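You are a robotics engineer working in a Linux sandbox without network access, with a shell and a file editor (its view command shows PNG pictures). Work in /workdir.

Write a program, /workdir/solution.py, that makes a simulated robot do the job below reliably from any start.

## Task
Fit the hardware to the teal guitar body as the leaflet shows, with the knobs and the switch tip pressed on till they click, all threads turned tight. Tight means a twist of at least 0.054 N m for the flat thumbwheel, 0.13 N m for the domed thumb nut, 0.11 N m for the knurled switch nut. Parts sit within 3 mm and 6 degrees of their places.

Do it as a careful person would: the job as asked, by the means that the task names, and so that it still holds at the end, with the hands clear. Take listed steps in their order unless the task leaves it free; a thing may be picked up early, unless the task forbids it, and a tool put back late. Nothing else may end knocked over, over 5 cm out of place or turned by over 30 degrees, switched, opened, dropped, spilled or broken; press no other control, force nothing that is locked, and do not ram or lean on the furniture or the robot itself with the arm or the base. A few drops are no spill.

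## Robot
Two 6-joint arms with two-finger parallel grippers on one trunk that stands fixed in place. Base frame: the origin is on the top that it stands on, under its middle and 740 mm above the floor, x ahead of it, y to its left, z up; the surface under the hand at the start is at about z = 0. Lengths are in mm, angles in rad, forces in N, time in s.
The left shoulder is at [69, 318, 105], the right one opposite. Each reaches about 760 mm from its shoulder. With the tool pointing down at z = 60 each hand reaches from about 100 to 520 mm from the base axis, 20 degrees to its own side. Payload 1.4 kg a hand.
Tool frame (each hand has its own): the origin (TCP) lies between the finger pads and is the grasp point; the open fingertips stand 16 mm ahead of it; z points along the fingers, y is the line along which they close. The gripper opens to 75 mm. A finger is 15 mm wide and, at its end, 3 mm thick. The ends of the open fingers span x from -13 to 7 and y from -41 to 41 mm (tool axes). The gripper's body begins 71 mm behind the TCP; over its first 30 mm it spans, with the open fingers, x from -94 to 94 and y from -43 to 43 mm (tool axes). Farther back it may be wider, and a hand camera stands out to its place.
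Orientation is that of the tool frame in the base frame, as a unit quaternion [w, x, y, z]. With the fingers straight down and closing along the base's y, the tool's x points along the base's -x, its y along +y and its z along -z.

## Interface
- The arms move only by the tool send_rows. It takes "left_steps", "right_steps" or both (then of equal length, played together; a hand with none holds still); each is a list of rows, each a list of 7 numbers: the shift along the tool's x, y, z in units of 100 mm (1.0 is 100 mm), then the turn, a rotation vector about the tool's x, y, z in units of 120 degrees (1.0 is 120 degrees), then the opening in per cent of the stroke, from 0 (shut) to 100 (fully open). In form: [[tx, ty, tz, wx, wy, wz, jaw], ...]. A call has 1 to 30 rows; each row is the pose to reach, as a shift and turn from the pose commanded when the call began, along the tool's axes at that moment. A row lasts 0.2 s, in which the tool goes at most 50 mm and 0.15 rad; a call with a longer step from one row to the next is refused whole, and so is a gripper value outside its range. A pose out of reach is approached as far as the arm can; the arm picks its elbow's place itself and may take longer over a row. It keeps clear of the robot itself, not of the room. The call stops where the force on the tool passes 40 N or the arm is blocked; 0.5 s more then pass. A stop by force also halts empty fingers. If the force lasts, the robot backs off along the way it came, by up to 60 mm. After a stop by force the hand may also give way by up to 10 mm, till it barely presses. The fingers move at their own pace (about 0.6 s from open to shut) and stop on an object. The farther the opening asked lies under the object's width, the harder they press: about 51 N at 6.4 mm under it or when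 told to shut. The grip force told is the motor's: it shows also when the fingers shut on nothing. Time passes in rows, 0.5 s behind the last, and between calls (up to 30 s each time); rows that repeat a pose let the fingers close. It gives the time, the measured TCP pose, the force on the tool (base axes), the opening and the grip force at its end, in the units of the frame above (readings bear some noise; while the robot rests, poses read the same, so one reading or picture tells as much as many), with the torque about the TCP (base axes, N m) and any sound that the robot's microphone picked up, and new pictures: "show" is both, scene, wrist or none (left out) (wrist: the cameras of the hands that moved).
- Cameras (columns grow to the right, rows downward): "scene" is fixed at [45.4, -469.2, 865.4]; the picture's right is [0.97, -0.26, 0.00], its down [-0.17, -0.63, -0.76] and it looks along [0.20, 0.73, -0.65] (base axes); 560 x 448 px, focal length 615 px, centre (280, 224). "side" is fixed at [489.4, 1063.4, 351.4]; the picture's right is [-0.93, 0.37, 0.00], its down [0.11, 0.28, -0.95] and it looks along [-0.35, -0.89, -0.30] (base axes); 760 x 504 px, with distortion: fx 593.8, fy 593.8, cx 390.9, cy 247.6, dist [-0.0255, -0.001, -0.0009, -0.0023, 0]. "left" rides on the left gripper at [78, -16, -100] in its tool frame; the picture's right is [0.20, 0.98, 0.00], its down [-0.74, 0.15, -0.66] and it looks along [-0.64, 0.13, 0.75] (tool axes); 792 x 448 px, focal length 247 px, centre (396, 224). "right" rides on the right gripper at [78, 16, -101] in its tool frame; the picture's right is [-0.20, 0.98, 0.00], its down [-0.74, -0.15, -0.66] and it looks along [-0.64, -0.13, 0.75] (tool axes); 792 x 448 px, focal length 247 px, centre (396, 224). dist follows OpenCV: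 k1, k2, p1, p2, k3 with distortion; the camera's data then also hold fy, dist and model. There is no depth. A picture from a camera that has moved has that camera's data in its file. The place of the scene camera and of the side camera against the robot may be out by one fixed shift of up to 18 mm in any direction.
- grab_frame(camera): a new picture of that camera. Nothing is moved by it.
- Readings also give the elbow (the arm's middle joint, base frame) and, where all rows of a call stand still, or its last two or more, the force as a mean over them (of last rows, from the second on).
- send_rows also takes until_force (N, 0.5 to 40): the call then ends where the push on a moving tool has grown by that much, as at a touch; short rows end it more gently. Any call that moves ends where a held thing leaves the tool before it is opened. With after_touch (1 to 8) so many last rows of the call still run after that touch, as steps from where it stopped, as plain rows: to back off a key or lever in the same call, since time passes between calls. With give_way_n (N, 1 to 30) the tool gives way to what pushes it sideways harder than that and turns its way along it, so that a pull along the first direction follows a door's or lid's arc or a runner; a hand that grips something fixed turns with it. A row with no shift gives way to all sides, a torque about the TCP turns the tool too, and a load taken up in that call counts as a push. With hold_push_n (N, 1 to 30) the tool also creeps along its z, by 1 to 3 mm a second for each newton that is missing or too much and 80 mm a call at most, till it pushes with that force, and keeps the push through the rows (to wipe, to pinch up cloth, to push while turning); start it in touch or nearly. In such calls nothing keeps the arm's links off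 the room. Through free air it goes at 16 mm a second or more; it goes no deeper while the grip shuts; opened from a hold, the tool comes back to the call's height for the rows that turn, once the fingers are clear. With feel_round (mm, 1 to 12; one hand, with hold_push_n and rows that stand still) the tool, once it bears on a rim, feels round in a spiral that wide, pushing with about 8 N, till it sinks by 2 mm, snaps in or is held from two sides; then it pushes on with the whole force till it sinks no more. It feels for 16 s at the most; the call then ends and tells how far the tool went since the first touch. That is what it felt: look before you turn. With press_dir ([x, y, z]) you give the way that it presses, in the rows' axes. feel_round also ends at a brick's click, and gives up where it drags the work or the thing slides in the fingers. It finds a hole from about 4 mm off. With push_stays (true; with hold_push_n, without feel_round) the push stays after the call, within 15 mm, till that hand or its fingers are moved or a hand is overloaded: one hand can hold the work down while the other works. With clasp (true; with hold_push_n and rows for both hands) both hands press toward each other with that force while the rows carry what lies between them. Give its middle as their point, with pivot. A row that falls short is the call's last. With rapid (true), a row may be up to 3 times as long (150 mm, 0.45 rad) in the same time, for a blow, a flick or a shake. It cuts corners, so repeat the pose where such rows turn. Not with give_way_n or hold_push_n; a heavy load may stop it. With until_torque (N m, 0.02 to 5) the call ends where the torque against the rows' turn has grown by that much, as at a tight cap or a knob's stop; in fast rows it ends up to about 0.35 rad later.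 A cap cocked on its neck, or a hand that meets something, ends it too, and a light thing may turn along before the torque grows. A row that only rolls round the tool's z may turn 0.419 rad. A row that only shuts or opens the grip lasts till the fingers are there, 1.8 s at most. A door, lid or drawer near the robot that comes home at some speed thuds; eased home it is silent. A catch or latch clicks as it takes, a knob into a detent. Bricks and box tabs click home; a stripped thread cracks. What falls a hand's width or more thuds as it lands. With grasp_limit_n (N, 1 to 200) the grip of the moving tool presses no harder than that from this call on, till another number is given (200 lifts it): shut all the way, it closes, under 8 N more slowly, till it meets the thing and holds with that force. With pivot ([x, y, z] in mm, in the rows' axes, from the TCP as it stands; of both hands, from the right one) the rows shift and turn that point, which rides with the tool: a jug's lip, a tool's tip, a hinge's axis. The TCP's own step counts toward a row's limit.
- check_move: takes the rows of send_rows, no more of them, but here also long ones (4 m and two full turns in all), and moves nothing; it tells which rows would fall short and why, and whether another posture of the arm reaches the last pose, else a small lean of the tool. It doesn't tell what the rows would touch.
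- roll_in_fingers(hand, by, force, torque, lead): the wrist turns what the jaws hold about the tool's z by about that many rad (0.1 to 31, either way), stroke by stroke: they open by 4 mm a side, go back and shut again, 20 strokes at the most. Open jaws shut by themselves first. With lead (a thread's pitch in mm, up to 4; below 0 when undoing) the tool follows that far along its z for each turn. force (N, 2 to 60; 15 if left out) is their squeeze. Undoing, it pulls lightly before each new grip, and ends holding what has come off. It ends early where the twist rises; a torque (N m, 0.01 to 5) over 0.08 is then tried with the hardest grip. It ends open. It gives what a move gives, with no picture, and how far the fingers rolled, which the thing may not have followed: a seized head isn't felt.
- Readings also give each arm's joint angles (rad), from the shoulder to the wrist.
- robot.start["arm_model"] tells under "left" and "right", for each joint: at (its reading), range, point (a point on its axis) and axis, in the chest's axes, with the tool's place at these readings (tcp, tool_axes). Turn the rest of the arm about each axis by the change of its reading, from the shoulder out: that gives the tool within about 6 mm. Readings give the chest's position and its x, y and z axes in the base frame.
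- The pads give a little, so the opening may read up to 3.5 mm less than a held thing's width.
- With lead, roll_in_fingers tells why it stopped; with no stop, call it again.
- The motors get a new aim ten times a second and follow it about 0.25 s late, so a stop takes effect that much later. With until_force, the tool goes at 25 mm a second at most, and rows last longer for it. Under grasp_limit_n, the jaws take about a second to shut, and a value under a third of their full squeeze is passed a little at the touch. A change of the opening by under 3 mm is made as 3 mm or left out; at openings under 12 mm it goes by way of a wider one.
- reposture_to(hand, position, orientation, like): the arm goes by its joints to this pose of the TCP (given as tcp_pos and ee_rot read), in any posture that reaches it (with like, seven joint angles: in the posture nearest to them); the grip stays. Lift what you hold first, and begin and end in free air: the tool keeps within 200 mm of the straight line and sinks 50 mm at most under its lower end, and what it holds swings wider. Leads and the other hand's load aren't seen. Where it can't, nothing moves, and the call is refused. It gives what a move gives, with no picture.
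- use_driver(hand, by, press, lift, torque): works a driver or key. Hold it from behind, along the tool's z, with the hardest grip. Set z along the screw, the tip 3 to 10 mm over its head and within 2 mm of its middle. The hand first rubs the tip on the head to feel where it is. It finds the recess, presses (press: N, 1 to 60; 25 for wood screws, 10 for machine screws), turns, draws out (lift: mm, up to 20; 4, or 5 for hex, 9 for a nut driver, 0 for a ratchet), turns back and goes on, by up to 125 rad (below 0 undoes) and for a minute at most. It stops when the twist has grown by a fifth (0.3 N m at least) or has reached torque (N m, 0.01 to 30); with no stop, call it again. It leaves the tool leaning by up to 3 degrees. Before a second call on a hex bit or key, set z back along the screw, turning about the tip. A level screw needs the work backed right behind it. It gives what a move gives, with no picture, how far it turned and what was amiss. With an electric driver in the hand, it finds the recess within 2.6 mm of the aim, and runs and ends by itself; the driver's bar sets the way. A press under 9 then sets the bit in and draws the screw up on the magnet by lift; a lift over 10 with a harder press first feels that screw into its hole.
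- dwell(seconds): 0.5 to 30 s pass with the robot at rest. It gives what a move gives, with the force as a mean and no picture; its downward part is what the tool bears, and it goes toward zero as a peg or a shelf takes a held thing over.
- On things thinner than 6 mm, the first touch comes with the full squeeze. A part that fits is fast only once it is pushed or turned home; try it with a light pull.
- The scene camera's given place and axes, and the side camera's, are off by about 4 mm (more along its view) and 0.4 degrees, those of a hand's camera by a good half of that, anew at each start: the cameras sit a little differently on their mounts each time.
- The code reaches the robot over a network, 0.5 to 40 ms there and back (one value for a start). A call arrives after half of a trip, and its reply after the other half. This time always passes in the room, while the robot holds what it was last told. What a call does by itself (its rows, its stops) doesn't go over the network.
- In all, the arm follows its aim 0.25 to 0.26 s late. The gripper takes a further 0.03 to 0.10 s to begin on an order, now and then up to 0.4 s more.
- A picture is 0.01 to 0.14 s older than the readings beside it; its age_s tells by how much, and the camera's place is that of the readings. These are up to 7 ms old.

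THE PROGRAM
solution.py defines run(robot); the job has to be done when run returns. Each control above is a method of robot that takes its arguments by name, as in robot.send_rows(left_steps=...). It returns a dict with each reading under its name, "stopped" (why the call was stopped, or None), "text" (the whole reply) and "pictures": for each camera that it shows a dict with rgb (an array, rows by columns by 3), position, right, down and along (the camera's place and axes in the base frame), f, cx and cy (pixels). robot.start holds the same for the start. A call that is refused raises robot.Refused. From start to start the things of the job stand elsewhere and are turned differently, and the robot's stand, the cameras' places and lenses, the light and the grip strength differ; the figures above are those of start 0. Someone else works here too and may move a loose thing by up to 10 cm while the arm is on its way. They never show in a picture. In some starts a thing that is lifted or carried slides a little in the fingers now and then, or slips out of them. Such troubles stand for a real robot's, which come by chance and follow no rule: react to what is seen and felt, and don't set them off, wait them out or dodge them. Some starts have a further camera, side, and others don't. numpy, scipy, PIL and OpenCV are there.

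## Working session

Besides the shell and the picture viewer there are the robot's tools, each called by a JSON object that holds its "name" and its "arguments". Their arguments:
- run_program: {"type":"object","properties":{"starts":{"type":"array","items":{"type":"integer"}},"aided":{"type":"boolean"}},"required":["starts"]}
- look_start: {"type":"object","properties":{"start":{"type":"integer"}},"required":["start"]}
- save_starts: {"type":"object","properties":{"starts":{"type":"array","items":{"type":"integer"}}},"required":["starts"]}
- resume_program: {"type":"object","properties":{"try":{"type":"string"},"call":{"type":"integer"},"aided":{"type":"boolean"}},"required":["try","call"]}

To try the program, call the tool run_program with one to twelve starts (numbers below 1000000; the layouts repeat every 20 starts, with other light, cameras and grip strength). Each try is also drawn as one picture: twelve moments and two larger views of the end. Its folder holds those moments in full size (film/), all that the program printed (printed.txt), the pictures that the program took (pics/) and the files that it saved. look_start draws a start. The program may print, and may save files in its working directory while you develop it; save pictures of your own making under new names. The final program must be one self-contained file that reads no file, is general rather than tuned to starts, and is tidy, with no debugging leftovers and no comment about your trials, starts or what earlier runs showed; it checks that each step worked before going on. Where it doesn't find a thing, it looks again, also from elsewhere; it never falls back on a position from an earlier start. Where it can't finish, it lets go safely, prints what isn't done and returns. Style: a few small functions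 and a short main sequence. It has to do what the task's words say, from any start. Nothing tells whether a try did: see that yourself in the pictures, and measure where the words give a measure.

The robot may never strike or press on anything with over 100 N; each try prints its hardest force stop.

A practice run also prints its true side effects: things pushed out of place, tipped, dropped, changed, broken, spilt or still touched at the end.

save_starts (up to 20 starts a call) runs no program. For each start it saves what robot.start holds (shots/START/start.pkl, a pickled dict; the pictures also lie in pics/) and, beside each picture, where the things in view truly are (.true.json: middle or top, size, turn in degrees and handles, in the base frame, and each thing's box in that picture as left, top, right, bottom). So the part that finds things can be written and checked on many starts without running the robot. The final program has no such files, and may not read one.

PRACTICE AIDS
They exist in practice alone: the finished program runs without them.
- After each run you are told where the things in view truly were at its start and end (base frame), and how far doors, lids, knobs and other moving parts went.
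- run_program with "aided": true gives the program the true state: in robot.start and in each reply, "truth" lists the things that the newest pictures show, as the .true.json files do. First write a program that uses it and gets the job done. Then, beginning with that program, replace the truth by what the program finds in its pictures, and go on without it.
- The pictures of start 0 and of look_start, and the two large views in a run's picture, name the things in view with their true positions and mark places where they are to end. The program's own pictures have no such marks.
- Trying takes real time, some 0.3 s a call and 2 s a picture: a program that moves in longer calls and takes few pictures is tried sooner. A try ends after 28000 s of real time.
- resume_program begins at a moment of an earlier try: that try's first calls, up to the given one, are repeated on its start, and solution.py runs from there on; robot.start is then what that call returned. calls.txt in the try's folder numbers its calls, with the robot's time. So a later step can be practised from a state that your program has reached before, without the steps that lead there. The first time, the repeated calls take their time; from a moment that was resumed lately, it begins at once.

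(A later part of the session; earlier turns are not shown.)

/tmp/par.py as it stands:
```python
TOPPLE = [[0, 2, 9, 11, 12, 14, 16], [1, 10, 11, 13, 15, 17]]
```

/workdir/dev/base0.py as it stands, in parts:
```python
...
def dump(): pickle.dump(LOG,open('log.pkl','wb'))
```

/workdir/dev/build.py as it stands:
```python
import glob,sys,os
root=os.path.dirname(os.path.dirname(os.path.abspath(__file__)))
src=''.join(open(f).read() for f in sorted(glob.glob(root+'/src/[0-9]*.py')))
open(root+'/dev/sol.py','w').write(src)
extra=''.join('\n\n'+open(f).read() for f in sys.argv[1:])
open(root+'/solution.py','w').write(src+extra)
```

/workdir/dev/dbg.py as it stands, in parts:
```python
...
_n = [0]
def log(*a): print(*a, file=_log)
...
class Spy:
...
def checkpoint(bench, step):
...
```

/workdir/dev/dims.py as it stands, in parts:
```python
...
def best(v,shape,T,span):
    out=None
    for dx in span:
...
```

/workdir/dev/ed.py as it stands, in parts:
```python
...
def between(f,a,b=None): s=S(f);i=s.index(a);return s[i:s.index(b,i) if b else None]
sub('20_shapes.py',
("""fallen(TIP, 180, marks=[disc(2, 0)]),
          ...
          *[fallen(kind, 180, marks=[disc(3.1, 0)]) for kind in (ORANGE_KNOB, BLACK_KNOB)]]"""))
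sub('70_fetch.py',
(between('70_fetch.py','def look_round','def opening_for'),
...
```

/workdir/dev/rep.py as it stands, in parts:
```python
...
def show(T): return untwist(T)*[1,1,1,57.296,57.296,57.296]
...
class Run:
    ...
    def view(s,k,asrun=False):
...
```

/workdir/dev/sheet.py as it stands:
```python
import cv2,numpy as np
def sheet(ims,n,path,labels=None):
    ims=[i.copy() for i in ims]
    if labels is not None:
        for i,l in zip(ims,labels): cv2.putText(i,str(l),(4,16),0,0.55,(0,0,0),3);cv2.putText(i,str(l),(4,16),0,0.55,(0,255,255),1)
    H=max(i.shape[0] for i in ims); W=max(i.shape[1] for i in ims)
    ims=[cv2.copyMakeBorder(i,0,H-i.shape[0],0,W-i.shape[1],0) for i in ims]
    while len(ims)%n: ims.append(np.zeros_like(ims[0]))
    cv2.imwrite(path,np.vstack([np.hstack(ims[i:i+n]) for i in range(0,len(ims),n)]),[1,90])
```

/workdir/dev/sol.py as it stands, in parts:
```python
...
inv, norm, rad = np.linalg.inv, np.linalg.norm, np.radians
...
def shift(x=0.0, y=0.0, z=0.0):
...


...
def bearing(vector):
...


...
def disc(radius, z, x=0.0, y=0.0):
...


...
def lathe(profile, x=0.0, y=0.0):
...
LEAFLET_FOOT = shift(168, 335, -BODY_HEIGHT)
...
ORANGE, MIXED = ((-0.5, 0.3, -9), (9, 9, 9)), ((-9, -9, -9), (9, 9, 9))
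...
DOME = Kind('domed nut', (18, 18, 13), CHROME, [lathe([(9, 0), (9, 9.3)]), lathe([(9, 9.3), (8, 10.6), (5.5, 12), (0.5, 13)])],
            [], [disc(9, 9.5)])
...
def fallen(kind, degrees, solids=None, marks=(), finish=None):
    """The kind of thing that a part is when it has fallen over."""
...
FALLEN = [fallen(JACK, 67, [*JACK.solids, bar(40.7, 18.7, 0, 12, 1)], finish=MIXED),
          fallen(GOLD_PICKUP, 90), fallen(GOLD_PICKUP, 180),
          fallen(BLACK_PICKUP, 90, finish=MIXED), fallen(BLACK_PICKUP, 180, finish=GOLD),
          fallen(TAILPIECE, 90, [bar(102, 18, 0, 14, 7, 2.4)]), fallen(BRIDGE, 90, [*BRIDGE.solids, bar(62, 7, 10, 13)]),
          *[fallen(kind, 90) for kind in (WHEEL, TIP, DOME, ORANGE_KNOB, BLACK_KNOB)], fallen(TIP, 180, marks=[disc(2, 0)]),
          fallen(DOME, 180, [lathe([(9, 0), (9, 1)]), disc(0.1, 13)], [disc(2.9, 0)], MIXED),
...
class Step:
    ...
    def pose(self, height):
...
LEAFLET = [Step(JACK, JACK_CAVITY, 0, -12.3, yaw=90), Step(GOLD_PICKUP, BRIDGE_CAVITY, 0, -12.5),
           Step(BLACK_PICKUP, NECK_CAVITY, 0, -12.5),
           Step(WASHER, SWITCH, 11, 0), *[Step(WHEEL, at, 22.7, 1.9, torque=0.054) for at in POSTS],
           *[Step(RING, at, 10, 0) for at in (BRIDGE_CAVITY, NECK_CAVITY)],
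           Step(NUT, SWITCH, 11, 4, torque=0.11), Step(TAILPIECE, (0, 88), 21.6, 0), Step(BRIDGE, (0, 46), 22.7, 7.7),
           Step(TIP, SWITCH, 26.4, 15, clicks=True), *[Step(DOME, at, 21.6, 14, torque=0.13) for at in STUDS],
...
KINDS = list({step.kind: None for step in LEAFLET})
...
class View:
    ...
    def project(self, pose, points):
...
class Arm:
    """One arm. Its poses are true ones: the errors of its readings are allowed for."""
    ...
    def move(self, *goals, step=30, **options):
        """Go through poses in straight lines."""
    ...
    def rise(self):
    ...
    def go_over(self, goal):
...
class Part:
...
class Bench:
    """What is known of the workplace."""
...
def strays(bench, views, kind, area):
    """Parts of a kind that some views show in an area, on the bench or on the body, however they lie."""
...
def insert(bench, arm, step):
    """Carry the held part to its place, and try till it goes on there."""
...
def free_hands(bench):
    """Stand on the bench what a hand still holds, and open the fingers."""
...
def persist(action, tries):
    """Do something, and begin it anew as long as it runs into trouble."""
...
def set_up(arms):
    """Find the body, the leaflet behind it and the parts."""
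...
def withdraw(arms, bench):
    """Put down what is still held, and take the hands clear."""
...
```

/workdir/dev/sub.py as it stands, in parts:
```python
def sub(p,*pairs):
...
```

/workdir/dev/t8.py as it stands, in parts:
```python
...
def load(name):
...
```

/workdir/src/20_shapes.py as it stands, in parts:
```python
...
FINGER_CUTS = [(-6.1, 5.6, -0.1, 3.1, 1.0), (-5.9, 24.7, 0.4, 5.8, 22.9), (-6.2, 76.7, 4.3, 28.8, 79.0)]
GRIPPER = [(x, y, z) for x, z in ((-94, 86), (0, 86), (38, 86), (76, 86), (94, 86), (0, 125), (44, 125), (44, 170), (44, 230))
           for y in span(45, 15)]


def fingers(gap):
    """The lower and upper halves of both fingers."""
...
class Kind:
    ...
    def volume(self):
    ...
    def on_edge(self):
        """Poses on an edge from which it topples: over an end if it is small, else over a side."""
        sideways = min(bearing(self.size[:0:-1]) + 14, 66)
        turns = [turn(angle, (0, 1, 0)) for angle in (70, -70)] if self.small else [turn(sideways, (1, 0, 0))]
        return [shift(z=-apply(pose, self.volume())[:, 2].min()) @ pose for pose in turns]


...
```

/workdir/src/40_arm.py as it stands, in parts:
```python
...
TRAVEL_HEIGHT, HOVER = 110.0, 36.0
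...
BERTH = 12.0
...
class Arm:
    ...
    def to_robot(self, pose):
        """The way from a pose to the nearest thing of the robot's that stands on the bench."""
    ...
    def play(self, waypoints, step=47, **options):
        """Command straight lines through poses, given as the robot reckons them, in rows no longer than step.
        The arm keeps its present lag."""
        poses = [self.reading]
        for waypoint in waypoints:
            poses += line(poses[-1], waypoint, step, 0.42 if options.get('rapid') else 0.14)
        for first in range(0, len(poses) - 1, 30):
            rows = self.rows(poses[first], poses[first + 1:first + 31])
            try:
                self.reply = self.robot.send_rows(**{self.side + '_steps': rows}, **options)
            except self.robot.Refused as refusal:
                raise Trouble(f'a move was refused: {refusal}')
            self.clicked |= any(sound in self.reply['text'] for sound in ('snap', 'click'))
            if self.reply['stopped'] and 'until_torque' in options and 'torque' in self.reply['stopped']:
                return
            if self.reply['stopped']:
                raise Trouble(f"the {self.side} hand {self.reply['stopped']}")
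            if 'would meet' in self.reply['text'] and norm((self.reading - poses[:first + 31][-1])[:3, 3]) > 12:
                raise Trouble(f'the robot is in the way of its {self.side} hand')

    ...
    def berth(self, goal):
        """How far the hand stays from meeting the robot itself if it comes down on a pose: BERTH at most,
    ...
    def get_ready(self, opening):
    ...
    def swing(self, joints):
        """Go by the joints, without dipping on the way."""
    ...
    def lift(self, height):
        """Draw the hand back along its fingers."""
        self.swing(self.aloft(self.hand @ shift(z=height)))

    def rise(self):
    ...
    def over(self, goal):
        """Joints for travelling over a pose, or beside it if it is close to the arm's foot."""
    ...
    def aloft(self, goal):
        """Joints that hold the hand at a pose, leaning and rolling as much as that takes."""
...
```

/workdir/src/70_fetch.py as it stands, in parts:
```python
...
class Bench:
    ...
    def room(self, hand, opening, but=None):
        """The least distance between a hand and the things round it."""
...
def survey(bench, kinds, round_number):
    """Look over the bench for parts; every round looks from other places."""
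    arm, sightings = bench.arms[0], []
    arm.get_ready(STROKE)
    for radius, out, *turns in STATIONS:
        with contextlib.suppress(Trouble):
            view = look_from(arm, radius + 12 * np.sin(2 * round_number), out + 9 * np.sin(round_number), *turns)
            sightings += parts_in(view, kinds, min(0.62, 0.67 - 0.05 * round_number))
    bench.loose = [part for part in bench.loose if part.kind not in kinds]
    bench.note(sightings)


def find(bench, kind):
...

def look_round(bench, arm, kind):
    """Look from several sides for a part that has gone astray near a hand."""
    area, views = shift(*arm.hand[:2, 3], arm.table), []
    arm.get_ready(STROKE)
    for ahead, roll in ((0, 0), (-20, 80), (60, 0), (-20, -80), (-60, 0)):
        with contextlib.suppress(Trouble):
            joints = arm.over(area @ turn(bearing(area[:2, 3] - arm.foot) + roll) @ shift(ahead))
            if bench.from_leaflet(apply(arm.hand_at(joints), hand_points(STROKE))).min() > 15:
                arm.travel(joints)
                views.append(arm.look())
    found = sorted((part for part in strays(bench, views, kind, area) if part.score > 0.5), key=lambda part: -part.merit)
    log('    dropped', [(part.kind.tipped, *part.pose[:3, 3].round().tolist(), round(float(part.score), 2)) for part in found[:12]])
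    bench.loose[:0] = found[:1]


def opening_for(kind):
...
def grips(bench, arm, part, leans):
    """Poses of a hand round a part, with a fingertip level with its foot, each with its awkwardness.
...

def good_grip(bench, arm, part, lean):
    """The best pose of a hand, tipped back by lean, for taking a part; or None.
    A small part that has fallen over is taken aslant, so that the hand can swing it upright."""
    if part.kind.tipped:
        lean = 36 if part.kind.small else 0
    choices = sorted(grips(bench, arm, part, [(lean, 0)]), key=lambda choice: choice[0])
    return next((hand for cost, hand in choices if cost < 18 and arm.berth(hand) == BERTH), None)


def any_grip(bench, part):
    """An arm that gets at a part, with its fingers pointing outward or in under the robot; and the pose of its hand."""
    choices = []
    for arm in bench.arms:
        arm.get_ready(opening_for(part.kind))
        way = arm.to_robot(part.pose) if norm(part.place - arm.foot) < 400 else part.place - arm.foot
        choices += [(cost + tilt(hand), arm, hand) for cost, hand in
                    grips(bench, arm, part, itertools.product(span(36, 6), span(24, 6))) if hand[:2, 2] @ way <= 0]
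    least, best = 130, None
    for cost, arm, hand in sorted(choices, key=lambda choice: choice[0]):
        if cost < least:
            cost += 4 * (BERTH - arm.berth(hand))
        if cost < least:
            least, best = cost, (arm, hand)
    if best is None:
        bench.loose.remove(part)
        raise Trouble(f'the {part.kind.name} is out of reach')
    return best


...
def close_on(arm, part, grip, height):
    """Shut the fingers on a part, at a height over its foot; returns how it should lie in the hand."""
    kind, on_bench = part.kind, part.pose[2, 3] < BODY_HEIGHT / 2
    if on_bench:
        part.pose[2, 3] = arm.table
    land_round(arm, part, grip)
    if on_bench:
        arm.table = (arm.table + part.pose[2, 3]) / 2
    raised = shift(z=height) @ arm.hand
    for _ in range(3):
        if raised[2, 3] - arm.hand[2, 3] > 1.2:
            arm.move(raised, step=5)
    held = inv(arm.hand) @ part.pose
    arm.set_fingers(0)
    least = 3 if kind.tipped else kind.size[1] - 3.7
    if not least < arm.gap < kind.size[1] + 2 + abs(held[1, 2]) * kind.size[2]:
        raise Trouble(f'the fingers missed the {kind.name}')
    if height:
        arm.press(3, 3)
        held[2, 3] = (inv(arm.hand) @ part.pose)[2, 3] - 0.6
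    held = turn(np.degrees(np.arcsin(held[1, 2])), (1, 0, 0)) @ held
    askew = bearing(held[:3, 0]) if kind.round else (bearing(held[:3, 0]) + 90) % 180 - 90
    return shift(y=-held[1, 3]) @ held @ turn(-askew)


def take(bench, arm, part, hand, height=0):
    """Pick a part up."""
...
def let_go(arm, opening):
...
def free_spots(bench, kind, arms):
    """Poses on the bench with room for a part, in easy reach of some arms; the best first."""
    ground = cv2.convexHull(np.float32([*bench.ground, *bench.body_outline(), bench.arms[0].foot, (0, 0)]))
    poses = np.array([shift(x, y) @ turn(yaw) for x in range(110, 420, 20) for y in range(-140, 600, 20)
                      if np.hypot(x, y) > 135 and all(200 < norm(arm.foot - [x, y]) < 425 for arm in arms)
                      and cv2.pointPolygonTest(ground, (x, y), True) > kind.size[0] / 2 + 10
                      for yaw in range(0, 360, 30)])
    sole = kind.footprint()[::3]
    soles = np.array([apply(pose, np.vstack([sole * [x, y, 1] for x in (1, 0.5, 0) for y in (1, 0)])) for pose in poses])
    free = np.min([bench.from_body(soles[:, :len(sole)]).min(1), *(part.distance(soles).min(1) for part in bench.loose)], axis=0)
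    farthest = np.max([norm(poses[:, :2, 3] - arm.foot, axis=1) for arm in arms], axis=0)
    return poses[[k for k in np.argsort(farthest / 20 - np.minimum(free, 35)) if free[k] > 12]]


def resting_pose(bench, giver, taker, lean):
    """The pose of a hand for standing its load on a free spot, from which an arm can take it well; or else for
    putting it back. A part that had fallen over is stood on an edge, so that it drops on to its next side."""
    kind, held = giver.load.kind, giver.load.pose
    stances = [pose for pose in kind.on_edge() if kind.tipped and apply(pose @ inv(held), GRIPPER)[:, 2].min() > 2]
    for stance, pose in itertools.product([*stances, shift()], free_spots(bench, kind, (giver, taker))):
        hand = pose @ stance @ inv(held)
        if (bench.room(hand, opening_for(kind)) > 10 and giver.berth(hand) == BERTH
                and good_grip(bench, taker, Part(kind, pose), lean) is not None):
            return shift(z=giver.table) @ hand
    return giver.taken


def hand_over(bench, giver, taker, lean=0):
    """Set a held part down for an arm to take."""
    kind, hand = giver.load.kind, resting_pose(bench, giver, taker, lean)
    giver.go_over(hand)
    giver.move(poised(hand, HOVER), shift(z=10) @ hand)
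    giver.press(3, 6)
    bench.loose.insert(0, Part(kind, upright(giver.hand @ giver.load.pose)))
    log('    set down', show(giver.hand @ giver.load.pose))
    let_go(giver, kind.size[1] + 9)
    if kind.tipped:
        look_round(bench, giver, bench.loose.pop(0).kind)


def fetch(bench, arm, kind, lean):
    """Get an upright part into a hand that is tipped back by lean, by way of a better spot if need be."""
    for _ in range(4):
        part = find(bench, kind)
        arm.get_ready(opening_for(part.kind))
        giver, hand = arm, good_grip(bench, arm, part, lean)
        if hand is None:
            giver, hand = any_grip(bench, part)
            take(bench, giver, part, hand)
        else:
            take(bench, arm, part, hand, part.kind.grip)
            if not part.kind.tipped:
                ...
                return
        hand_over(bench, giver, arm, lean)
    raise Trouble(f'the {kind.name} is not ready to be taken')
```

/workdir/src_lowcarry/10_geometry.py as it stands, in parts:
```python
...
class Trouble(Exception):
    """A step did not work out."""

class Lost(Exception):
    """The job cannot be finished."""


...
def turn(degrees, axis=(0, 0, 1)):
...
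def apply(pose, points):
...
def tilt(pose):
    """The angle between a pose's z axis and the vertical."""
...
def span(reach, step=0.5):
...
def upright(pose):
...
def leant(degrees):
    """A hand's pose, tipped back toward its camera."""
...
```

```bash
cd /workdir/dev; cat rep.py; cat evlr.py; cat sub.py
```

```text
from sol import *
from sheet import sheet
import pickle,glob,time,sys,re
np.set_printoptions(precision=2,suppress=True,linewidth=200)
def show(T): return untwist(T)*[1,1,1,57.296,57.296,57.296]
class Rob: pass
class Run:
    def __init__(s,name):
        s.dir=glob.glob(f'../runs/{name}*')[0];r=Rob();r.start=pickle.load(open(s.dir+'/start.pkl','rb'));s.arms={h:Arm(r,h) for h in('left','right')}
        try:
            s.body,cal,s.ncal=pickle.load(open(s.dir+'/cal.pkl','rb'))
            for a,(e,m) in zip(s.arms.values(),cal):a.errors,a.mount=e,m
        except FileNotFoundError: pass
        s.n=len(glob.glob(s.dir+'/v*.png'))
    def view(s,k,asrun=False):
        d=pickle.load(open(f'{s.dir}/v{k:03d}.pkl','rb'));a=s.arms[d['side']];j=np.zeros(7);j[JOINTS]=d['joints']
        a.reply={a.side+'_joint angles':j,a.side+'_finger_gap':d['gap']}
        rgb=cv2.imread(f'{s.dir}/v{k:03d}.png')[:,:,::-1];v=View(dict(rgb=rgb,f=247.4,cx=396,cy=224),a);v.rgb=rgb;v.arm=a;v.d=d;return v
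def canvas(v,s=1,gamma=1):return cv2.resize(np.ascontiguousarray((255*(v.rgb[:,:,::-1]/255.)**gamma).astype(np.uint8)),None,fx=s,fy=s,interpolation=cv2.INTER_CUBIC)
def dots(im,v,shape,T,s=1,col=(0,0,255),screens=(),body=False):
    P,n=v.outline(shape,T,screens,body)
    for u in (v.project(T,P)+.5)*s-.5: cv2.circle(im,tuple(np.round(u*16).astype(int)),8 if s<3 else 14,col,-1,cv2.LINE_AA,4)
import json
NAMES={'open black pickup':'black pickup','cream pickup ring':'ring','covered gold pickup':'gold pickup','saddle bridge':'bridge','tailpiece':'tailpiece','jack plate':'jack plate','cream switch washer':'washer','flat thumbwheel':'thumbwheel','domed thumb nut':'domed nut','black knob':'black knob','orange knob':'orange knob'}
def truth(start):
    out={}
    for f in glob.glob(f'../shots/{start%20}/pics/*.true.json'):
        for t in json.load(open(f))['things']:
            if t['name'] in NAMES: out[(t['name'],*t['centre'])]=(NAMES[t['name']],shift(*t['centre'][:2])@turn(t['yaw']+(90 if t['size'][1]>t['size'][0]+5 else 0)),t['size'][2])
    return list(out.values())
SURV=[f'012_start{s}' for s in(21,22,24,25,27,28,29,30)]+['011_start3','011_start6']
def startof(R):return int(R.dir.split('start')[-1])
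# replay the saved look_round sets: best score of each rest, against the true tilt
from rep import *
KN={k.name:k for k in KINDS}
for d in sorted(x for r in sys.argv[1].split() for x in glob.glob('../runs/'+r+'_*')):
    R=Run(d.split('/')[-1]);last=None
    for f in sorted(glob.glob(d+'/lr*.pkl')):
        s=pickle.load(open(f,'rb'));kind=KN[s['kind']]
        if sys.argv[2:] and not any(a in kind.name for a in sys.argv[2:]): continue
        b=Bench(list(R.arms.values()),s['body'],s['body']@LEAFLET_FOOT,[Part(KN[n],p) for n,p in s['known']])
        views=[R.view(k) for k in range(s['views'][0],s['views'][1]+1)]
        found=list(strays(b,views,kind,shift(*s['spot'],s['table'])));best=max(found,key=lambda p:p.merit,default=None)
        tr=min(s['truth'],key=lambda t:norm(t['centre'][:2]-(best.place if best else s['spot'])),default=None)
        print(d[8:],s['views'][0],kind.name,'true',tr and tr['tilt'],'->',best and best.kind.tipped,{r.tipped:round(float(max([p.score for p in found if p.kind is r],default=0)),2) for r in rests_of(kind)},flush=True)
def sub(p,*pairs):
    p='/workdir/src/'+p if '/' not in p else p
    s=open(p).read()
    for a,b in pairs:
        assert s.count(a)==1,(p,a,s.count(a))
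        s=s.replace(a,b)
    open(p,'w').write(s)
```

```bash
cd /workdir/dev; cp -r ../src ../src_v9; python3 build.py; python3 - <<'P'
from rep import *
rows=[]
for name,k0 in (('043_start104',271),('043_start116',286),('043_start133',354),('043_start133',314),('043_start104',301)):
    R=Run(name); s=pickle.load(open(f'{R.dir}/lr{k0:03d}.pkl','rb'))
    t=min((t for t in s['truth'] if 'dome' in t['name']),key=lambda t:norm(np.array(t['centre'][:2])-s['spot']))
    off=s['body'][:2,3]
    row=[]
    for k in range(s['views'][0],s['views'][1]+1):
        v=R.view(k); c=np.array(t['centre'],float)+[{'043_start104':8,'043_start116':0,'043_start133':14}[name],0,0]
        u=v.project(inv(v.camera),c[None])[0]; im=cv2.getRectSubPix(np.ascontiguousarray(v.rgb[:,:,::-1]),(56,56),tuple(map(float,u)))
        row.append(cv2.resize(im,None,fx=4,fy=4,interpolation=cv2.INTER_CUBIC))
    rows.append(np.hstack(row)); print(name,k0,t)
cv2.imwrite('/workdir/view/dome.png',np.vstack(rows))
P
```

```text
043_start104 271 {'name': 'domed thumb nut', 'centre': [212.0, 145.0, 9.0], 'size': [18.0, 18.0, 13.0], 'yaw': -28.0, 'tilt': 90, 'foot_top_z': [-4.0, 22.0]}
043_start116 286 {'name': 'domed thumb nut', 'centre': [263.0, 321.0, 9.0], 'size': [18.0, 18.0, 13.0], 'yaw': -27.0, 'tilt': 127, 'foot_top_z': [-5.0, 22.0]}
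043_start133 354 {'name': 'domed thumb nut', 'centre': [129.0, 130.0, 9.0], 'size': [18.0, 18.0, 13.0], 'yaw': -87.0, 'tilt': 90, 'foot_top_z': [-3.0, 21.0]}
043_start133 314 {'name': 'domed thumb nut', 'centre': [119.0, 125.0, 7.0], 'size': [18.0, 18.0, 13.0], 'yaw': 110.0, 'tilt': 180, 'foot_top_z': [0.0, 13.0]}
043_start104 301 {'name': 'domed thumb nut', 'centre': [214.0, 168.0, 7.0], 'size': [18.0, 18.0, 13.0], 'yaw': 87.0, 'tilt': 0, 'foot_top_z': [0.0, 13.0]}
```

View /workdir/view/dome.png

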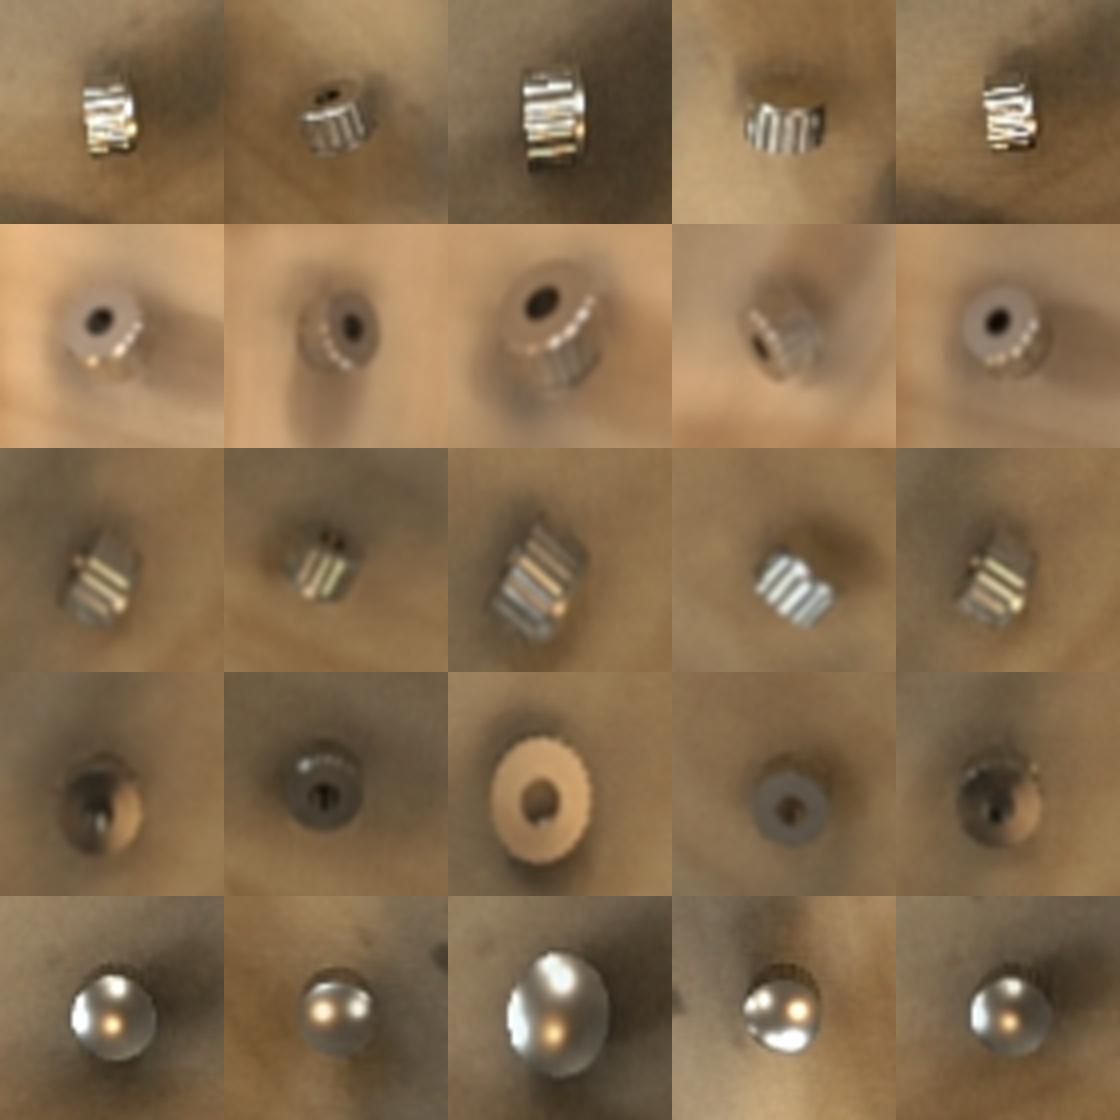

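```bash
cd /workdir/dev; cat > evd.py <<'P'
from rep import *
import sol
band=[lathe([(9,0),(9,9.3)])]
cands={'side':fallen(DOME,90),'band':fallen(DOME,90,band,finish=MIXED),'127':fallen(DOME,127,[*band,disc(0.1,13)],[disc(2.9,0)],MIXED),'180':[k for k in FALLEN if k.name==DOME.name and k.tipped==180][0],'up':DOME}
print({k:v.size for k,v in cands.items()})
KN={k.name:k for k in KINDS}
for d in sorted(glob.glob('../runs/04[123]_*')):
    R=Run(d.split('/')[-1])
    for f in sorted(glob.glob(d+'/lr*.pkl')):
        s=pickle.load(open(f,'rb'))
        if s['kind']!='domed nut':continue
        ts=[t for t in s['truth'] if norm(np.array(t['centre'][:2])-s['spot'])<60]
        if not ts: continue
        b=Bench(list(R.arms.values()),s['body'],s['body']@LEAFLET_FOOT,[Part(KN[n],p) for n,p in s['known']])
        views=[R.view(k) for k in range(s['views'][0],s['views'][1]+1)];out={}
        for n,k in cands.items():
            sol.rests_of=lambda kind:[k]
            fd=list(strays(b,views,DOME,shift(*s['spot'],s['table'])));best=max(fd,key=lambda p:p.score,default=None)
            out[n]=best and (round(float(best.score),2),len(fd),int(norm(best.place-ts[0]['centre'][:2])),int(bearing(best.pose[:3,0])))
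        print(d[8:],s['views'][0],ts[0]['tilt'],out,flush=True)
P
python3 evd.py
```

```text
{'side': (np.float64(13.0), np.float64(18.0), np.float64(18.0)), 'band': (np.float64(10.0), np.float64(18.0), np.float64(18.0)), '127': (np.float64(19.0), np.float64(18.0), np.float64(20.0)), '180': (np.float64(18.0), np.float64(18.0), np.float64(13.0)), 'up': (18, 18, 13)}
041_start105 121 0 {'side': None, 'band': (0.55, 12, 19, -140), '127': None, '180': (0.36, 2, 20, 0), 'up': (0.89, 5, 19, 0)}
042_start104 68 180 {'side': (0.58, 3, 0, -40), 'band': (0.56, 2, 1, -51), '127': None, '180': (0.86, 5, 2, 0), 'up': (0.81, 3, 2, 0)}
042_start133 56 180 {'side': (0.53, 3, 13, 88), 'band': (0.42, 2, 10, 172), '127': None, '180': (0.85, 5, 12, 0), 'up': (0.81, 3, 12, 0)}
043_start104 264 180 {'side': (0.53, 2, 10, 172), 'band': (0.51, 4, 10, 0), '127': None, '180': (0.75, 9, 7, 0), 'up': (0.71, 9, 9, 0)}
043_start104 271 90 {'side': (0.43, 2, 10, -119), 'band': None, '127': None, '180': (0.52, 4, 147, 0), 'up': (0.42, 5, 153, 0)}
043_start104 294 90 {'side': (0.5, 2, 8, -119), 'band': (0.12, 1, 99, 35), '127': None, '180': (0.45, 4, 147, 0), 'up': (0.36, 5, 154, 0)}
043_start104 301 0 {'side': (0.43, 1, 8, -164), 'band': (0.47, 3, 9, -35), '127': None, '180': (0.63, 5, 9, 0), 'up': (0.79, 6, 9, 0)}
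043_start104 319 180 {'side': (0.67, 7, 7, 123), 'band': (0.66, 10, 7, -96), '127': None, '180': (0.9, 10, 7, 0), 'up': (0.81, 10, 8, 0)}
043_start104 329 180 {'side': (0.62, 12, 7, 91), 'band': (0.62, 21, 7, -84), '127': None, '180': (0.9, 7, 5, 0), 'up': (0.83, 11, 8, 0)}
043_start116 286 127 {'side': None, 'band': (0.45, 2, 4, 20), '127': None, '180': (0.48, 3, 6, 0), 'up': (0.48, 1, 4, 0)}
043_start116 309 127 {'side': None, 'band': (0.49, 4, 5, -139), '127': None, '180': (0.5, 4, 5, 0), 'up': (0.53, 2, 1, 0)}
043_start116 318 127 {'side': (0.2, 2, 2, 71), 'band': (0.14, 2, 93, -103), '127': None, '180': (0.28, 1, 3, 0), 'up': (0.49, 2, 3, 0)}
043_start133 314 180 {'side': (0.53, 2, 11, -7), 'band': (0.57, 2, 12, 28), '127': None, '180': (0.74, 3, 14, 0), 'up': (0.77, 3, 13, 0)}
043_start133 322 180 {'side': (0.66, 3, 13, 15), 'band': (0.57, 5, 14, -152), '127': None, '180': (0.89, 5, 14, 0), 'up': (0.86, 4, 16, 0)}
043_start133 330 180 {'side': (0.68, 3, 15, 152), 'band': (0.6, 2, 15, 27), '127': None, '180': (0.91, 5, 14, 0), 'up': (0.83, 5, 14, 0)}
043_start133 338 180 {'side': (0.64, 2, 15, 152), 'band': (0.64, 2, 14, -171), '127': None, '180': (0.93, 5, 15, 0), 'up': (0.86, 4, 16, 0)}
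043_start133 346 180 {'side': (0.7, 3, 16, 176), 'band': (0.66, 2, 15, -171), '127': None, '180': (0.93, 5, 15, 0), 'up': (0.86, 4, 15, 0)}
043_start133 354 90 {'side': (0.48, 1, 13, 3), 'band': (0.58, 2, 14, -179), '127': None, '180': None, 'up': None}
043_start133 378 90 {'side': (0.49, 1, 13, 20), 'band': None, '127': None, '180': None, 'up': (0.47, 1, 14, 0)}
```

```bash
cd /workdir/dev; cat > ed50.py <<'P'
from sub import sub
sub('10_geometry.py',('''class Lost(Exception):''','''class Cramped(Trouble):
    """The robot is in its own way."""


class Lost(Exception):'''))
sub('20_shapes.py',('''GRIPPER = [(x, y, z) for x, z in ((-94, 86), (0, 86), (38, 86), (76, 86), (94, 86), (0, 125), (44, 125), (44, 170), (44, 230))
           for y in span(45, 15)]
''','''GRIPPER = [(x, y, z) for x, z in ((-94, 86), (0, 86), (38, 86), (76, 86), (94, 86), (0, 125), (44, 125)) for y in span(45, 15)]
GRIPPER += list(lathe([(85, 180), (85, 230)], 44))
'''),
('''        """Poses on an edge from which it topples: over an end if it is small, else over a side."""
        sideways = min(bearing(self.size[:0:-1]) + 14, 66)
        turns = [turn(angle, (0, 1, 0)) for angle in (70, -70)] if self.small else [turn(sideways, (1, 0, 0))]
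        return [shift(z=-apply(pose, self.volume())[:, 2].min()) @ pose for pose in turns]
''','''        """The pose on an edge from which it topples toward standing: over an end if it is small, else over a side."""
        pose = turn(70, (0, 1, 0)) if self.small else turn(min(bearing(self.size[:0:-1]) + 14, 66), (1, 0, 0))
        return shift(z=-apply(pose, self.volume())[:, 2].min()) @ pose
'''))
sub('40_arm.py',("raise Trouble(f'the robot is in the way","raise Cramped(f'the robot is in the way"),
('''        """Draw the hand back along its fingers."""
        self.swing(self.aloft(self.hand @ shift(z=height)))
''','''        """Draw the hand back along its fingers, as far as the robot itself leaves room."""
        with contextlib.suppress(Cramped):
            self.swing(self.aloft(self.hand @ shift(z=height)))
'''),
('''        with contextlib.suppress(Trouble):
            if self.hand[2, 3] < HOVER - 10:
                self.lift(HOVER - self.hand[2, 3])
        if self.hand[2, 3] < TRAVEL_HEIGHT - 10:
            self.swing(self.over(self.hand))
''','''        """Go up to the height for travelling; and away from the robot itself, if that is in the way."""
        with contextlib.suppress(Trouble):
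            if self.hand[2, 3] < HOVER - 10:
                self.lift(HOVER - self.hand[2, 3])
        try:
            if self.hand[2, 3] < TRAVEL_HEIGHT - 10:
                self.swing(self.over(self.hand))
        except Cramped:
            way = self.to_robot(self.hand)
            self.swing(self.over(shift(*-100 * way / norm(way)) @ self.hand))
'''))
sub('70_fetch.py',('''def good_grip(bench, arm, part, lean):
    """The best pose of a hand, tipped back by lean, for taking a part; or None.
    A small part that has fallen over is taken aslant, so that the hand can swing it upright."""
    if part.kind.tipped:
        lean = 36 if part.kind.small else 0
    choices = sorted(grips(bench, arm, part, [(lean, 0)]), key=lambda choice: choice[0])
    return next((hand for cost, hand in choices if cost < 18 and arm.berth(hand) == BERTH), None)
''','''def can_turn_over(kind, held):
    """Whether a hand stays off the bench when it stands a part on its edge."""
    return apply(kind.on_edge() @ inv(held), GRIPPER)[:, 2].min() > 2


def good_grip(bench, arm, part, lean):
    """The best pose of a hand, tipped back by lean, for taking a part; or None.
    A part that has fallen over is taken in such a way that the hand can turn it over."""
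    kind = part.kind
    leans = [lean] if not kind.tipped else [36, -36] if kind.small else [0]
    choices = [(cost, hand) for cost, hand in grips(bench, arm, part, [(back, 0) for back in leans])
               if cost < 18 and (not kind.tipped or can_turn_over(kind, inv(hand) @ part.pose))]
    return next((hand for _, hand in sorted(choices, key=lambda choice: choice[0]) if arm.berth(hand) == BERTH), None)
'''),
('''    askew = bearing(held[:3, 0]) if kind.round else (bearing(held[:3, 0]) + 90) % 180 - 90
    return shift(y=-held[1, 3]) @ held @ turn(-askew)
''','''    return shift(y=-held[1, 3]) @ held @ turn(90 - (bearing(held[:3, 0]) + 90) % 180)
'''),
('np.argsort(farthest / 20 - ','np.argsort(abs(farthest - 280) / 20 - '),
('''    stances = [pose for pose in kind.on_edge() if kind.tipped and apply(pose @ inv(held), GRIPPER)[:, 2].min() > 2]
    for stance, pose in itertools.product([*stances, shift()], free_spots(bench, kind, (giver, taker))):
''','''    stances = [kind.on_edge(), shift()] if kind.tipped and can_turn_over(kind, held) else [shift()]
    for stance, pose in itertools.product(stances, free_spots(bench, kind, (giver, taker))):
'''),
('''    bench.loose.insert(0, Part(kind, upright(giver.hand @ giver.load.pose)))
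    log('    set down', show(giver.hand @ giver.load.pose))
    let_go(giver, kind.size[1] + 9)
    if kind.tipped:
        look_round(bench, giver, bench.loose.pop(0).kind)
''','''    part = Part(kind, upright(giver.hand @ giver.load.pose))
    log('    set down', show(giver.hand @ giver.load.pose))
    let_go(giver, kind.size[1] + 9)
    if kind.tipped:
        look_round(bench, giver, kind, part.pose[:3, 0])
    else:
        bench.loose.insert(0, part)
'''),
('''def look_round(bench, arm, kind):
    """Look from several sides for a part that has gone astray near a hand."""
''','''def look_round(bench, arm, kind, heading=None):
    """Look from several sides for a part that has gone astray near a hand. Its heading may be roughly known."""
'''),
('''    bench.loose[:0] = found[:1]
''','''    bench.loose[:0] = [part for part in found if heading is None or part.kind.round or part.pose[:3, 0] @ heading > 0][:1]
'''),
('''        arm.get_ready(opening_for(part.kind))
        giver, hand = arm, good_grip(bench, arm, part, lean)
''','''        taker = bench.arms[0] if part.kind.tipped else arm
        taker.get_ready(opening_for(part.kind))
        giver, hand = taker, good_grip(bench, taker, part, lean)
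'''),
('''            take(bench, arm, part, hand, part.kind.grip)''','''            take(bench, taker, part, hand, part.kind.grip)'''),
('''        hand_over(bench, giver, arm, lean)''','''        hand_over(bench, giver, taker, lean)'''))
P
python3 ed50.py; python3 build.py; python3 - <<'P'
from rep import *
for k in FALLEN:
    print(k.name,k.tipped,np.array(k.size),'angle %.0f'%tilt(k.on_edge()),[round(apply(k.on_edge()@(shift(z=h)@leant(36 if k.small else 0)),GRIPPER)[:,2].min(),1) for h in (0,k.grip)])
P
```

```text
jack plate 67 [55. 23. 27.] angle 54 [np.float64(22.8), np.float64(30.1)]
gold pickup 90 [70. 25. 38.] angle 47 [np.float64(34.4), np.float64(46.6)]
gold pickup 180 [70. 38. 25.] angle 66 [np.float64(11.2), np.float64(15.9)]
black pickup 90 [70. 26. 38.] angle 48 [np.float64(33.2), np.float64(45.2)]
black pickup 180 [70. 38. 26.] angle 66 [np.float64(11.2), np.float64(16.1)]
tailpiece 90 [102.  14.  18.] angle 52 [np.float64(23.2), np.float64(28.1)]
bridge 90 [90. 13. 14.] angle 57 [np.float64(14.7), np.float64(18.0)]
thumbwheel 90 [ 6. 21. 22.] angle 70 [np.float64(21.6), np.float64(21.6)]
switch tip 90 [16. 11. 11.] angle 70 [np.float64(26.3), np.float64(26.3)]
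domed nut 90 [13. 18. 18.] angle 70 [np.float64(24.8), np.float64(24.8)]
orange knob 90 [15. 24. 24.] angle 70 [np.float64(25.8), np.float64(25.8)]
black knob 90 [15. 24. 24.] angle 70 [np.float64(25.8), np.float64(25.8)]
switch tip 180 [11. 11. 16.] angle 70 [np.float64(23.9), np.float64(23.9)]
domed nut 180 [18. 18. 13.] angle 70 [np.float64(27.2), np.float64(27.2)]
orange knob 180 [24. 24. 15.] angle 70 [np.float64(30.0), np.float64(30.0)]
black knob 180 [24. 24. 15.] angle 70 [np.float64(30.0), np.float64(30.0)]
```

```bash
cd /workdir/dev; cat > ed51.py <<'P'
from sub import sub
sub('70_fetch.py',('''def look_round(bench, arm, kind, heading=None):
    """Look from several sides for a part that has gone astray near a hand. Its heading may be roughly known."""
''','''def look_round(bench, arm, kind, heading=(0, 0, 0)):
    """Look from several sides for a part that has gone astray near a hand.
    If it lies on its side, a likely heading tells one end from the other."""
'''),
('''    found = sorted((part for part in strays(bench, views, kind, area) if part.score > 0.5), key=lambda part: -part.merit)
''','''    found = [part for part in strays(bench, views, kind, area) if part.score > 0.5]
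    found.sort(key=lambda part: 0.1 * (part.kind.tipped == 90 and part.pose[:3, 0] @ heading < 0) - part.merit)
'''),
('''    bench.loose[:0] = [part for part in found if heading is None or part.kind.round or part.pose[:3, 0] @ heading > 0][:1]
''','''    bench.loose[:0] = found[:1]
'''))
P
python3 ed51.py
cat > e_right.py <<'E'
# experiment: topple parts on purpose and right them, without fitting
import dataclasses
_look_round = look_round
def look_round(bench, arm, kind, *heading):
    spot, first = arm.hand[:2, 3], _n[0] + 1
    known = [(p.kind.name, p.pose) for p in bench.loose]
    _look_round(bench, arm, kind, *heading)
    got = bench.loose[0] if len(bench.loose) > len(known) else None
    truth = [t for t in _truth[0] or [] if norm(np.array(t['centre'][:2]) - spot) < 60 and kind.name.split()[-1][:4] in t['name']]
    pickle.dump(dict(spot=spot, views=(first, _n[0]), kind=kind.name, known=known, truth=truth, table=arm.table, body=bench.body), open(f'lr{first:03d}.pkl', 'wb'))
    log('ROUND', kind.name, 't', arm.reply['time_s'], 'views', first, 'seen', got and (got.kind.tipped, got.pose[:2, 3], round(bearing(got.pose[:3, 0])), round(float(got.score), 2)), 'truth', [(t['centre'], t['tilt']) for t in truth])
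def run(robot):
    robot = Spy(robot)
    arms = [Arm(robot, 'left'), Arm(robot, 'right')]
    arms[0].partner, arms[1].partner = arms[::-1]
    try:
        bench = persist(lambda: set_up(arms), 2)
        checkpoint(bench, LEAFLET[0])
        which = int(sum(robot.start['left_tcp_pos'])) % len(TOPPLE); arm = arms[0]
        for roll, lean, aside in ESCAPES[which]:
            at = lambda r: shift(*arm.foot, 42) @ turn(10) @ shift(r) @ turn(roll) @ turn(aside, (1, 0, 0)) @ leant(lean)
            try:
                arm.get_ready(30); arm.go_over(at(280)); arm.move(at(280)); arm.move(at(150), step=10)
            except Trouble as t: log('ESCAPE from', show(arm.hand), t)
            try: arm.rise(); log('ESCAPE ok', show(arm.hand))
            except Trouble as t: log('ESCAPE FAILED', t)
        for k in TOPPLE[which]:
            step = LEAFLET[k]; kind = step.kind
            checkpoint(bench, step)
            def knock():
                free_hands(bench)
                part = find(bench, kind)
                if not part.kind.tipped:
                    part.kind = dataclasses.replace(kind, grip=0 if kind.small else kind.size[2] / 2 - 1, tipped=0.001)
                    try:
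                        arms[0].get_ready(opening_for(kind))
                        giver, hand = arms[0], good_grip(bench, arms[0], part, 0)
                        if hand is None: giver, hand = any_grip(bench, part)
                        take(bench, giver, part, hand, part.kind.grip)
                    finally:
                        part.kind = kind
                    hand_over(bench, giver, arms[0])
                    if not find(bench, kind).kind.tipped: raise Trouble('still upright')
            def right():
                free_hands(bench)
                fetch(bench, arms[0], kind, 0)
            log('KNOCK', kind.name)
            with contextlib.suppress(Lost): persist(knock, 3)
            try:
                persist(right, 2)
                log('RESULT', kind.name, 'ok')
            except Lost as reason:
                log('RESULT', kind.name, 'LOST', reason)
            with contextlib.suppress(Lost): persist(lambda: free_hands(bench), 3)
        withdraw(arms, bench)
    except Exception: log(traceback.format_exc()); print('CRASH')
E
python3 - <<'P'
import pickle,glob
for s in (104,112,116,133,100,105):
    d=sorted(glob.glob(f'../runs/0[34]*_start{s}'))[-1]; st=pickle.load(open(d+'/start.pkl','rb')); print(s,int(sum(st['left_tcp_pos']))%2)
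P
echo "TOPPLE = [[14,1,9,11,4],[16,0,2,10,11]]; ESCAPES=[[(0,36,0),(-40,0,50)],[(-30,36,0),(0,24,0)]]" > /tmp/par.py; python3 build.py dbg.py /tmp/par.py e_right.py
```

```text
104 1
112 1
116 1
133 1
100 0
105 1
```

{"name": "run_program", "arguments": {"starts": [100,116], "aided": true}}

```text
start 100: the program ran to its end; ended at 1468 s after 1325 calls; force stops 0; side effects: none; picture: runs/045_start100/film.png
truly, at the start (base frame, mm): open black pickup middle [230.0, 325.0, 13.0], turned -34.0 degrees; cream pickup ring middle [375.0, 330.0, 4.0], turned 0.0 degrees; covered gold pickup middle [306.0, 317.0, 13.0], turned -7.0 degrees; cream pickup ring middle [455.0, 327.0, 4.0], turned 12.0 degrees; saddle bridge middle [495.0, 496.0, 7.0], turned -2.0 degrees; tailpiece middle [549.0, 496.0, 7.0], turned 5.0 degrees; jack plate middle [441.0, 422.0, 9.0], turned -64.0 degrees; cream switch washer middle [271.0, 415.0, 2.0], turned -67.0 degrees; flat thumbwheel middle [151.0, 505.0, 3.0], turned -61.0 degrees; domed thumb nut middle [251.0, 536.0, 7.0], turned -86.0 degrees; flat thumbwheel middle [210.0, 513.0, 3.0], turned -62.0 degrees; domed thumb nut middle [176.0, 430.0, 7.0], turned -87.0 degrees; black knob middle [294.0, 551.0, 8.0], turned -86.0 degrees; black knob middle [359.0, 473.0, 8.0], turned -71.0 degrees; orange knob middle [288.0, 484.0, 8.0], turned -87.0 degrees; orange knob middle [140.0, 306.0, 8.0], turned -126.0 degrees
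truly, at the end (base frame, mm): open black pickup middle [230.0, 325.0, 13.0], turned -34.0 degrees; cream pickup ring middle [375.0, 330.0, 4.0], turned 0.0 degrees; covered gold pickup middle [130.0, 79.0, 13.0], turned -89.0 degrees; cream pickup ring middle [455.0, 327.0, 4.0], turned 12.0 degrees; saddle bridge middle [495.0, 496.0, 7.0], turned -2.0 degrees; tailpiece middle [310.0, 321.0, 7.0], turned 1.0 degrees; jack plate middle [441.0, 422.0, 9.0], turned -64.0 degrees; cream switch washer middle [271.0, 415.0, 2.0], turned -67.0 degrees; flat thumbwheel middle [151.0, 505.0, 3.0], turned -61.0 degrees; domed thumb nut middle [251.0, 536.0, 7.0], turned -86.0 degrees; flat thumbwheel middle [209.0, 500.0, 3.0], turned 84.0 degrees; domed thumb nut middle [176.0, 430.0, 7.0], turned -87.0 degrees; black knob middle [294.0, 551.0, 8.0], turned -86.0 degrees; black knob middle [359.0, 473.0, 8.0], turned -71.0 degrees; orange knob middle [288.0, 484.0, 8.0], turned -87.0 degrees; orange knob middle [155.0, -2.0, 12.0], turned 121.0 degrees

start 116: the program ran to its end; ended at 1386 s after 1310 calls; force stops 0; side effects: none; picture: runs/045_start116/film.png
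truly, at the start (base frame, mm): open black pickup middle [218.0, 329.0, 13.0], turned -23.0 degrees; cream pickup ring middle [392.0, 322.0, 4.0], turned 1.0 degrees; covered gold pickup middle [303.0, 325.0, 13.0], turned -16.0 degrees; cream pickup ring middle [467.0, 317.0, 4.0], turned 16.0 degrees; saddle bridge middle [474.0, 466.0, 7.0], turned -12.0 degrees; tailpiece middle [527.0, 496.0, 7.0], turned 14.0 degrees; jack plate middle [426.0, 514.0, 9.0], turned -97.0 degrees; cream switch washer middle [336.0, 430.0, 2.0], turned -96.0 degrees; flat thumbwheel middle [157.0, 445.0, 3.0], turned -118.0 degrees; domed thumb nut middle [265.0, 543.0, 7.0], turned -84.0 degrees; flat thumbwheel middle [82.0, 440.0, 3.0], turned -118.0 degrees; domed thumb nut middle [397.0, 455.0, 7.0], turned -65.0 degrees; black knob middle [187.0, 503.0, 8.0], turned -119.0 degrees; black knob middle [264.0, 493.0, 8.0], turned -55.0 degrees; orange knob middle [225.0, 409.0, 8.0], turned -84.0 degrees; orange knob middle [273.0, 428.0, 8.0], turned -60.0 degrees
truly, at the end (base frame, mm): open black pickup middle [107.0, 105.0, 13.0], turned -119.0 degrees; cream pickup ring middle [392.0, 322.0, 4.0], turned 1.0 degrees; covered gold pickup middle [303.0, 325.0, 13.0], turned -16.0 degrees; cream pickup ring middle [467.0, 317.0, 4.0], turned 16.0 degrees; saddle bridge middle [267.0, 261.0, 7.0], turned -89.0 degrees; tailpiece middle [527.0, 496.0, 7.0], turned 14.0 degrees; jack plate middle [201.0, -34.0, 9.0], turned -91.0 degrees; cream switch washer middle [336.0, 430.0, 2.0], turned -96.0 degrees; flat thumbwheel middle [157.0, 445.0, 3.0], turned -118.0 degrees; domed thumb nut middle [265.0, 543.0, 7.0], turned -84.0 degrees; flat thumbwheel middle [82.0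, 440.0, 3.0], turned -118.0 degrees; domed thumb nut middle [397.0, 455.0, 7.0], turned -65.0 degrees; black knob middle [187.0, 503.0, 8.0], turned -119.0 degrees; black knob middle [171.0, 46.0, 8.0], turned -3.0 degrees; orange knob middle [225.0, 409.0, 8.0], turned -84.0 degrees; orange knob middle [272.0, 433.0, 8.0], turned -61.0 degrees
```

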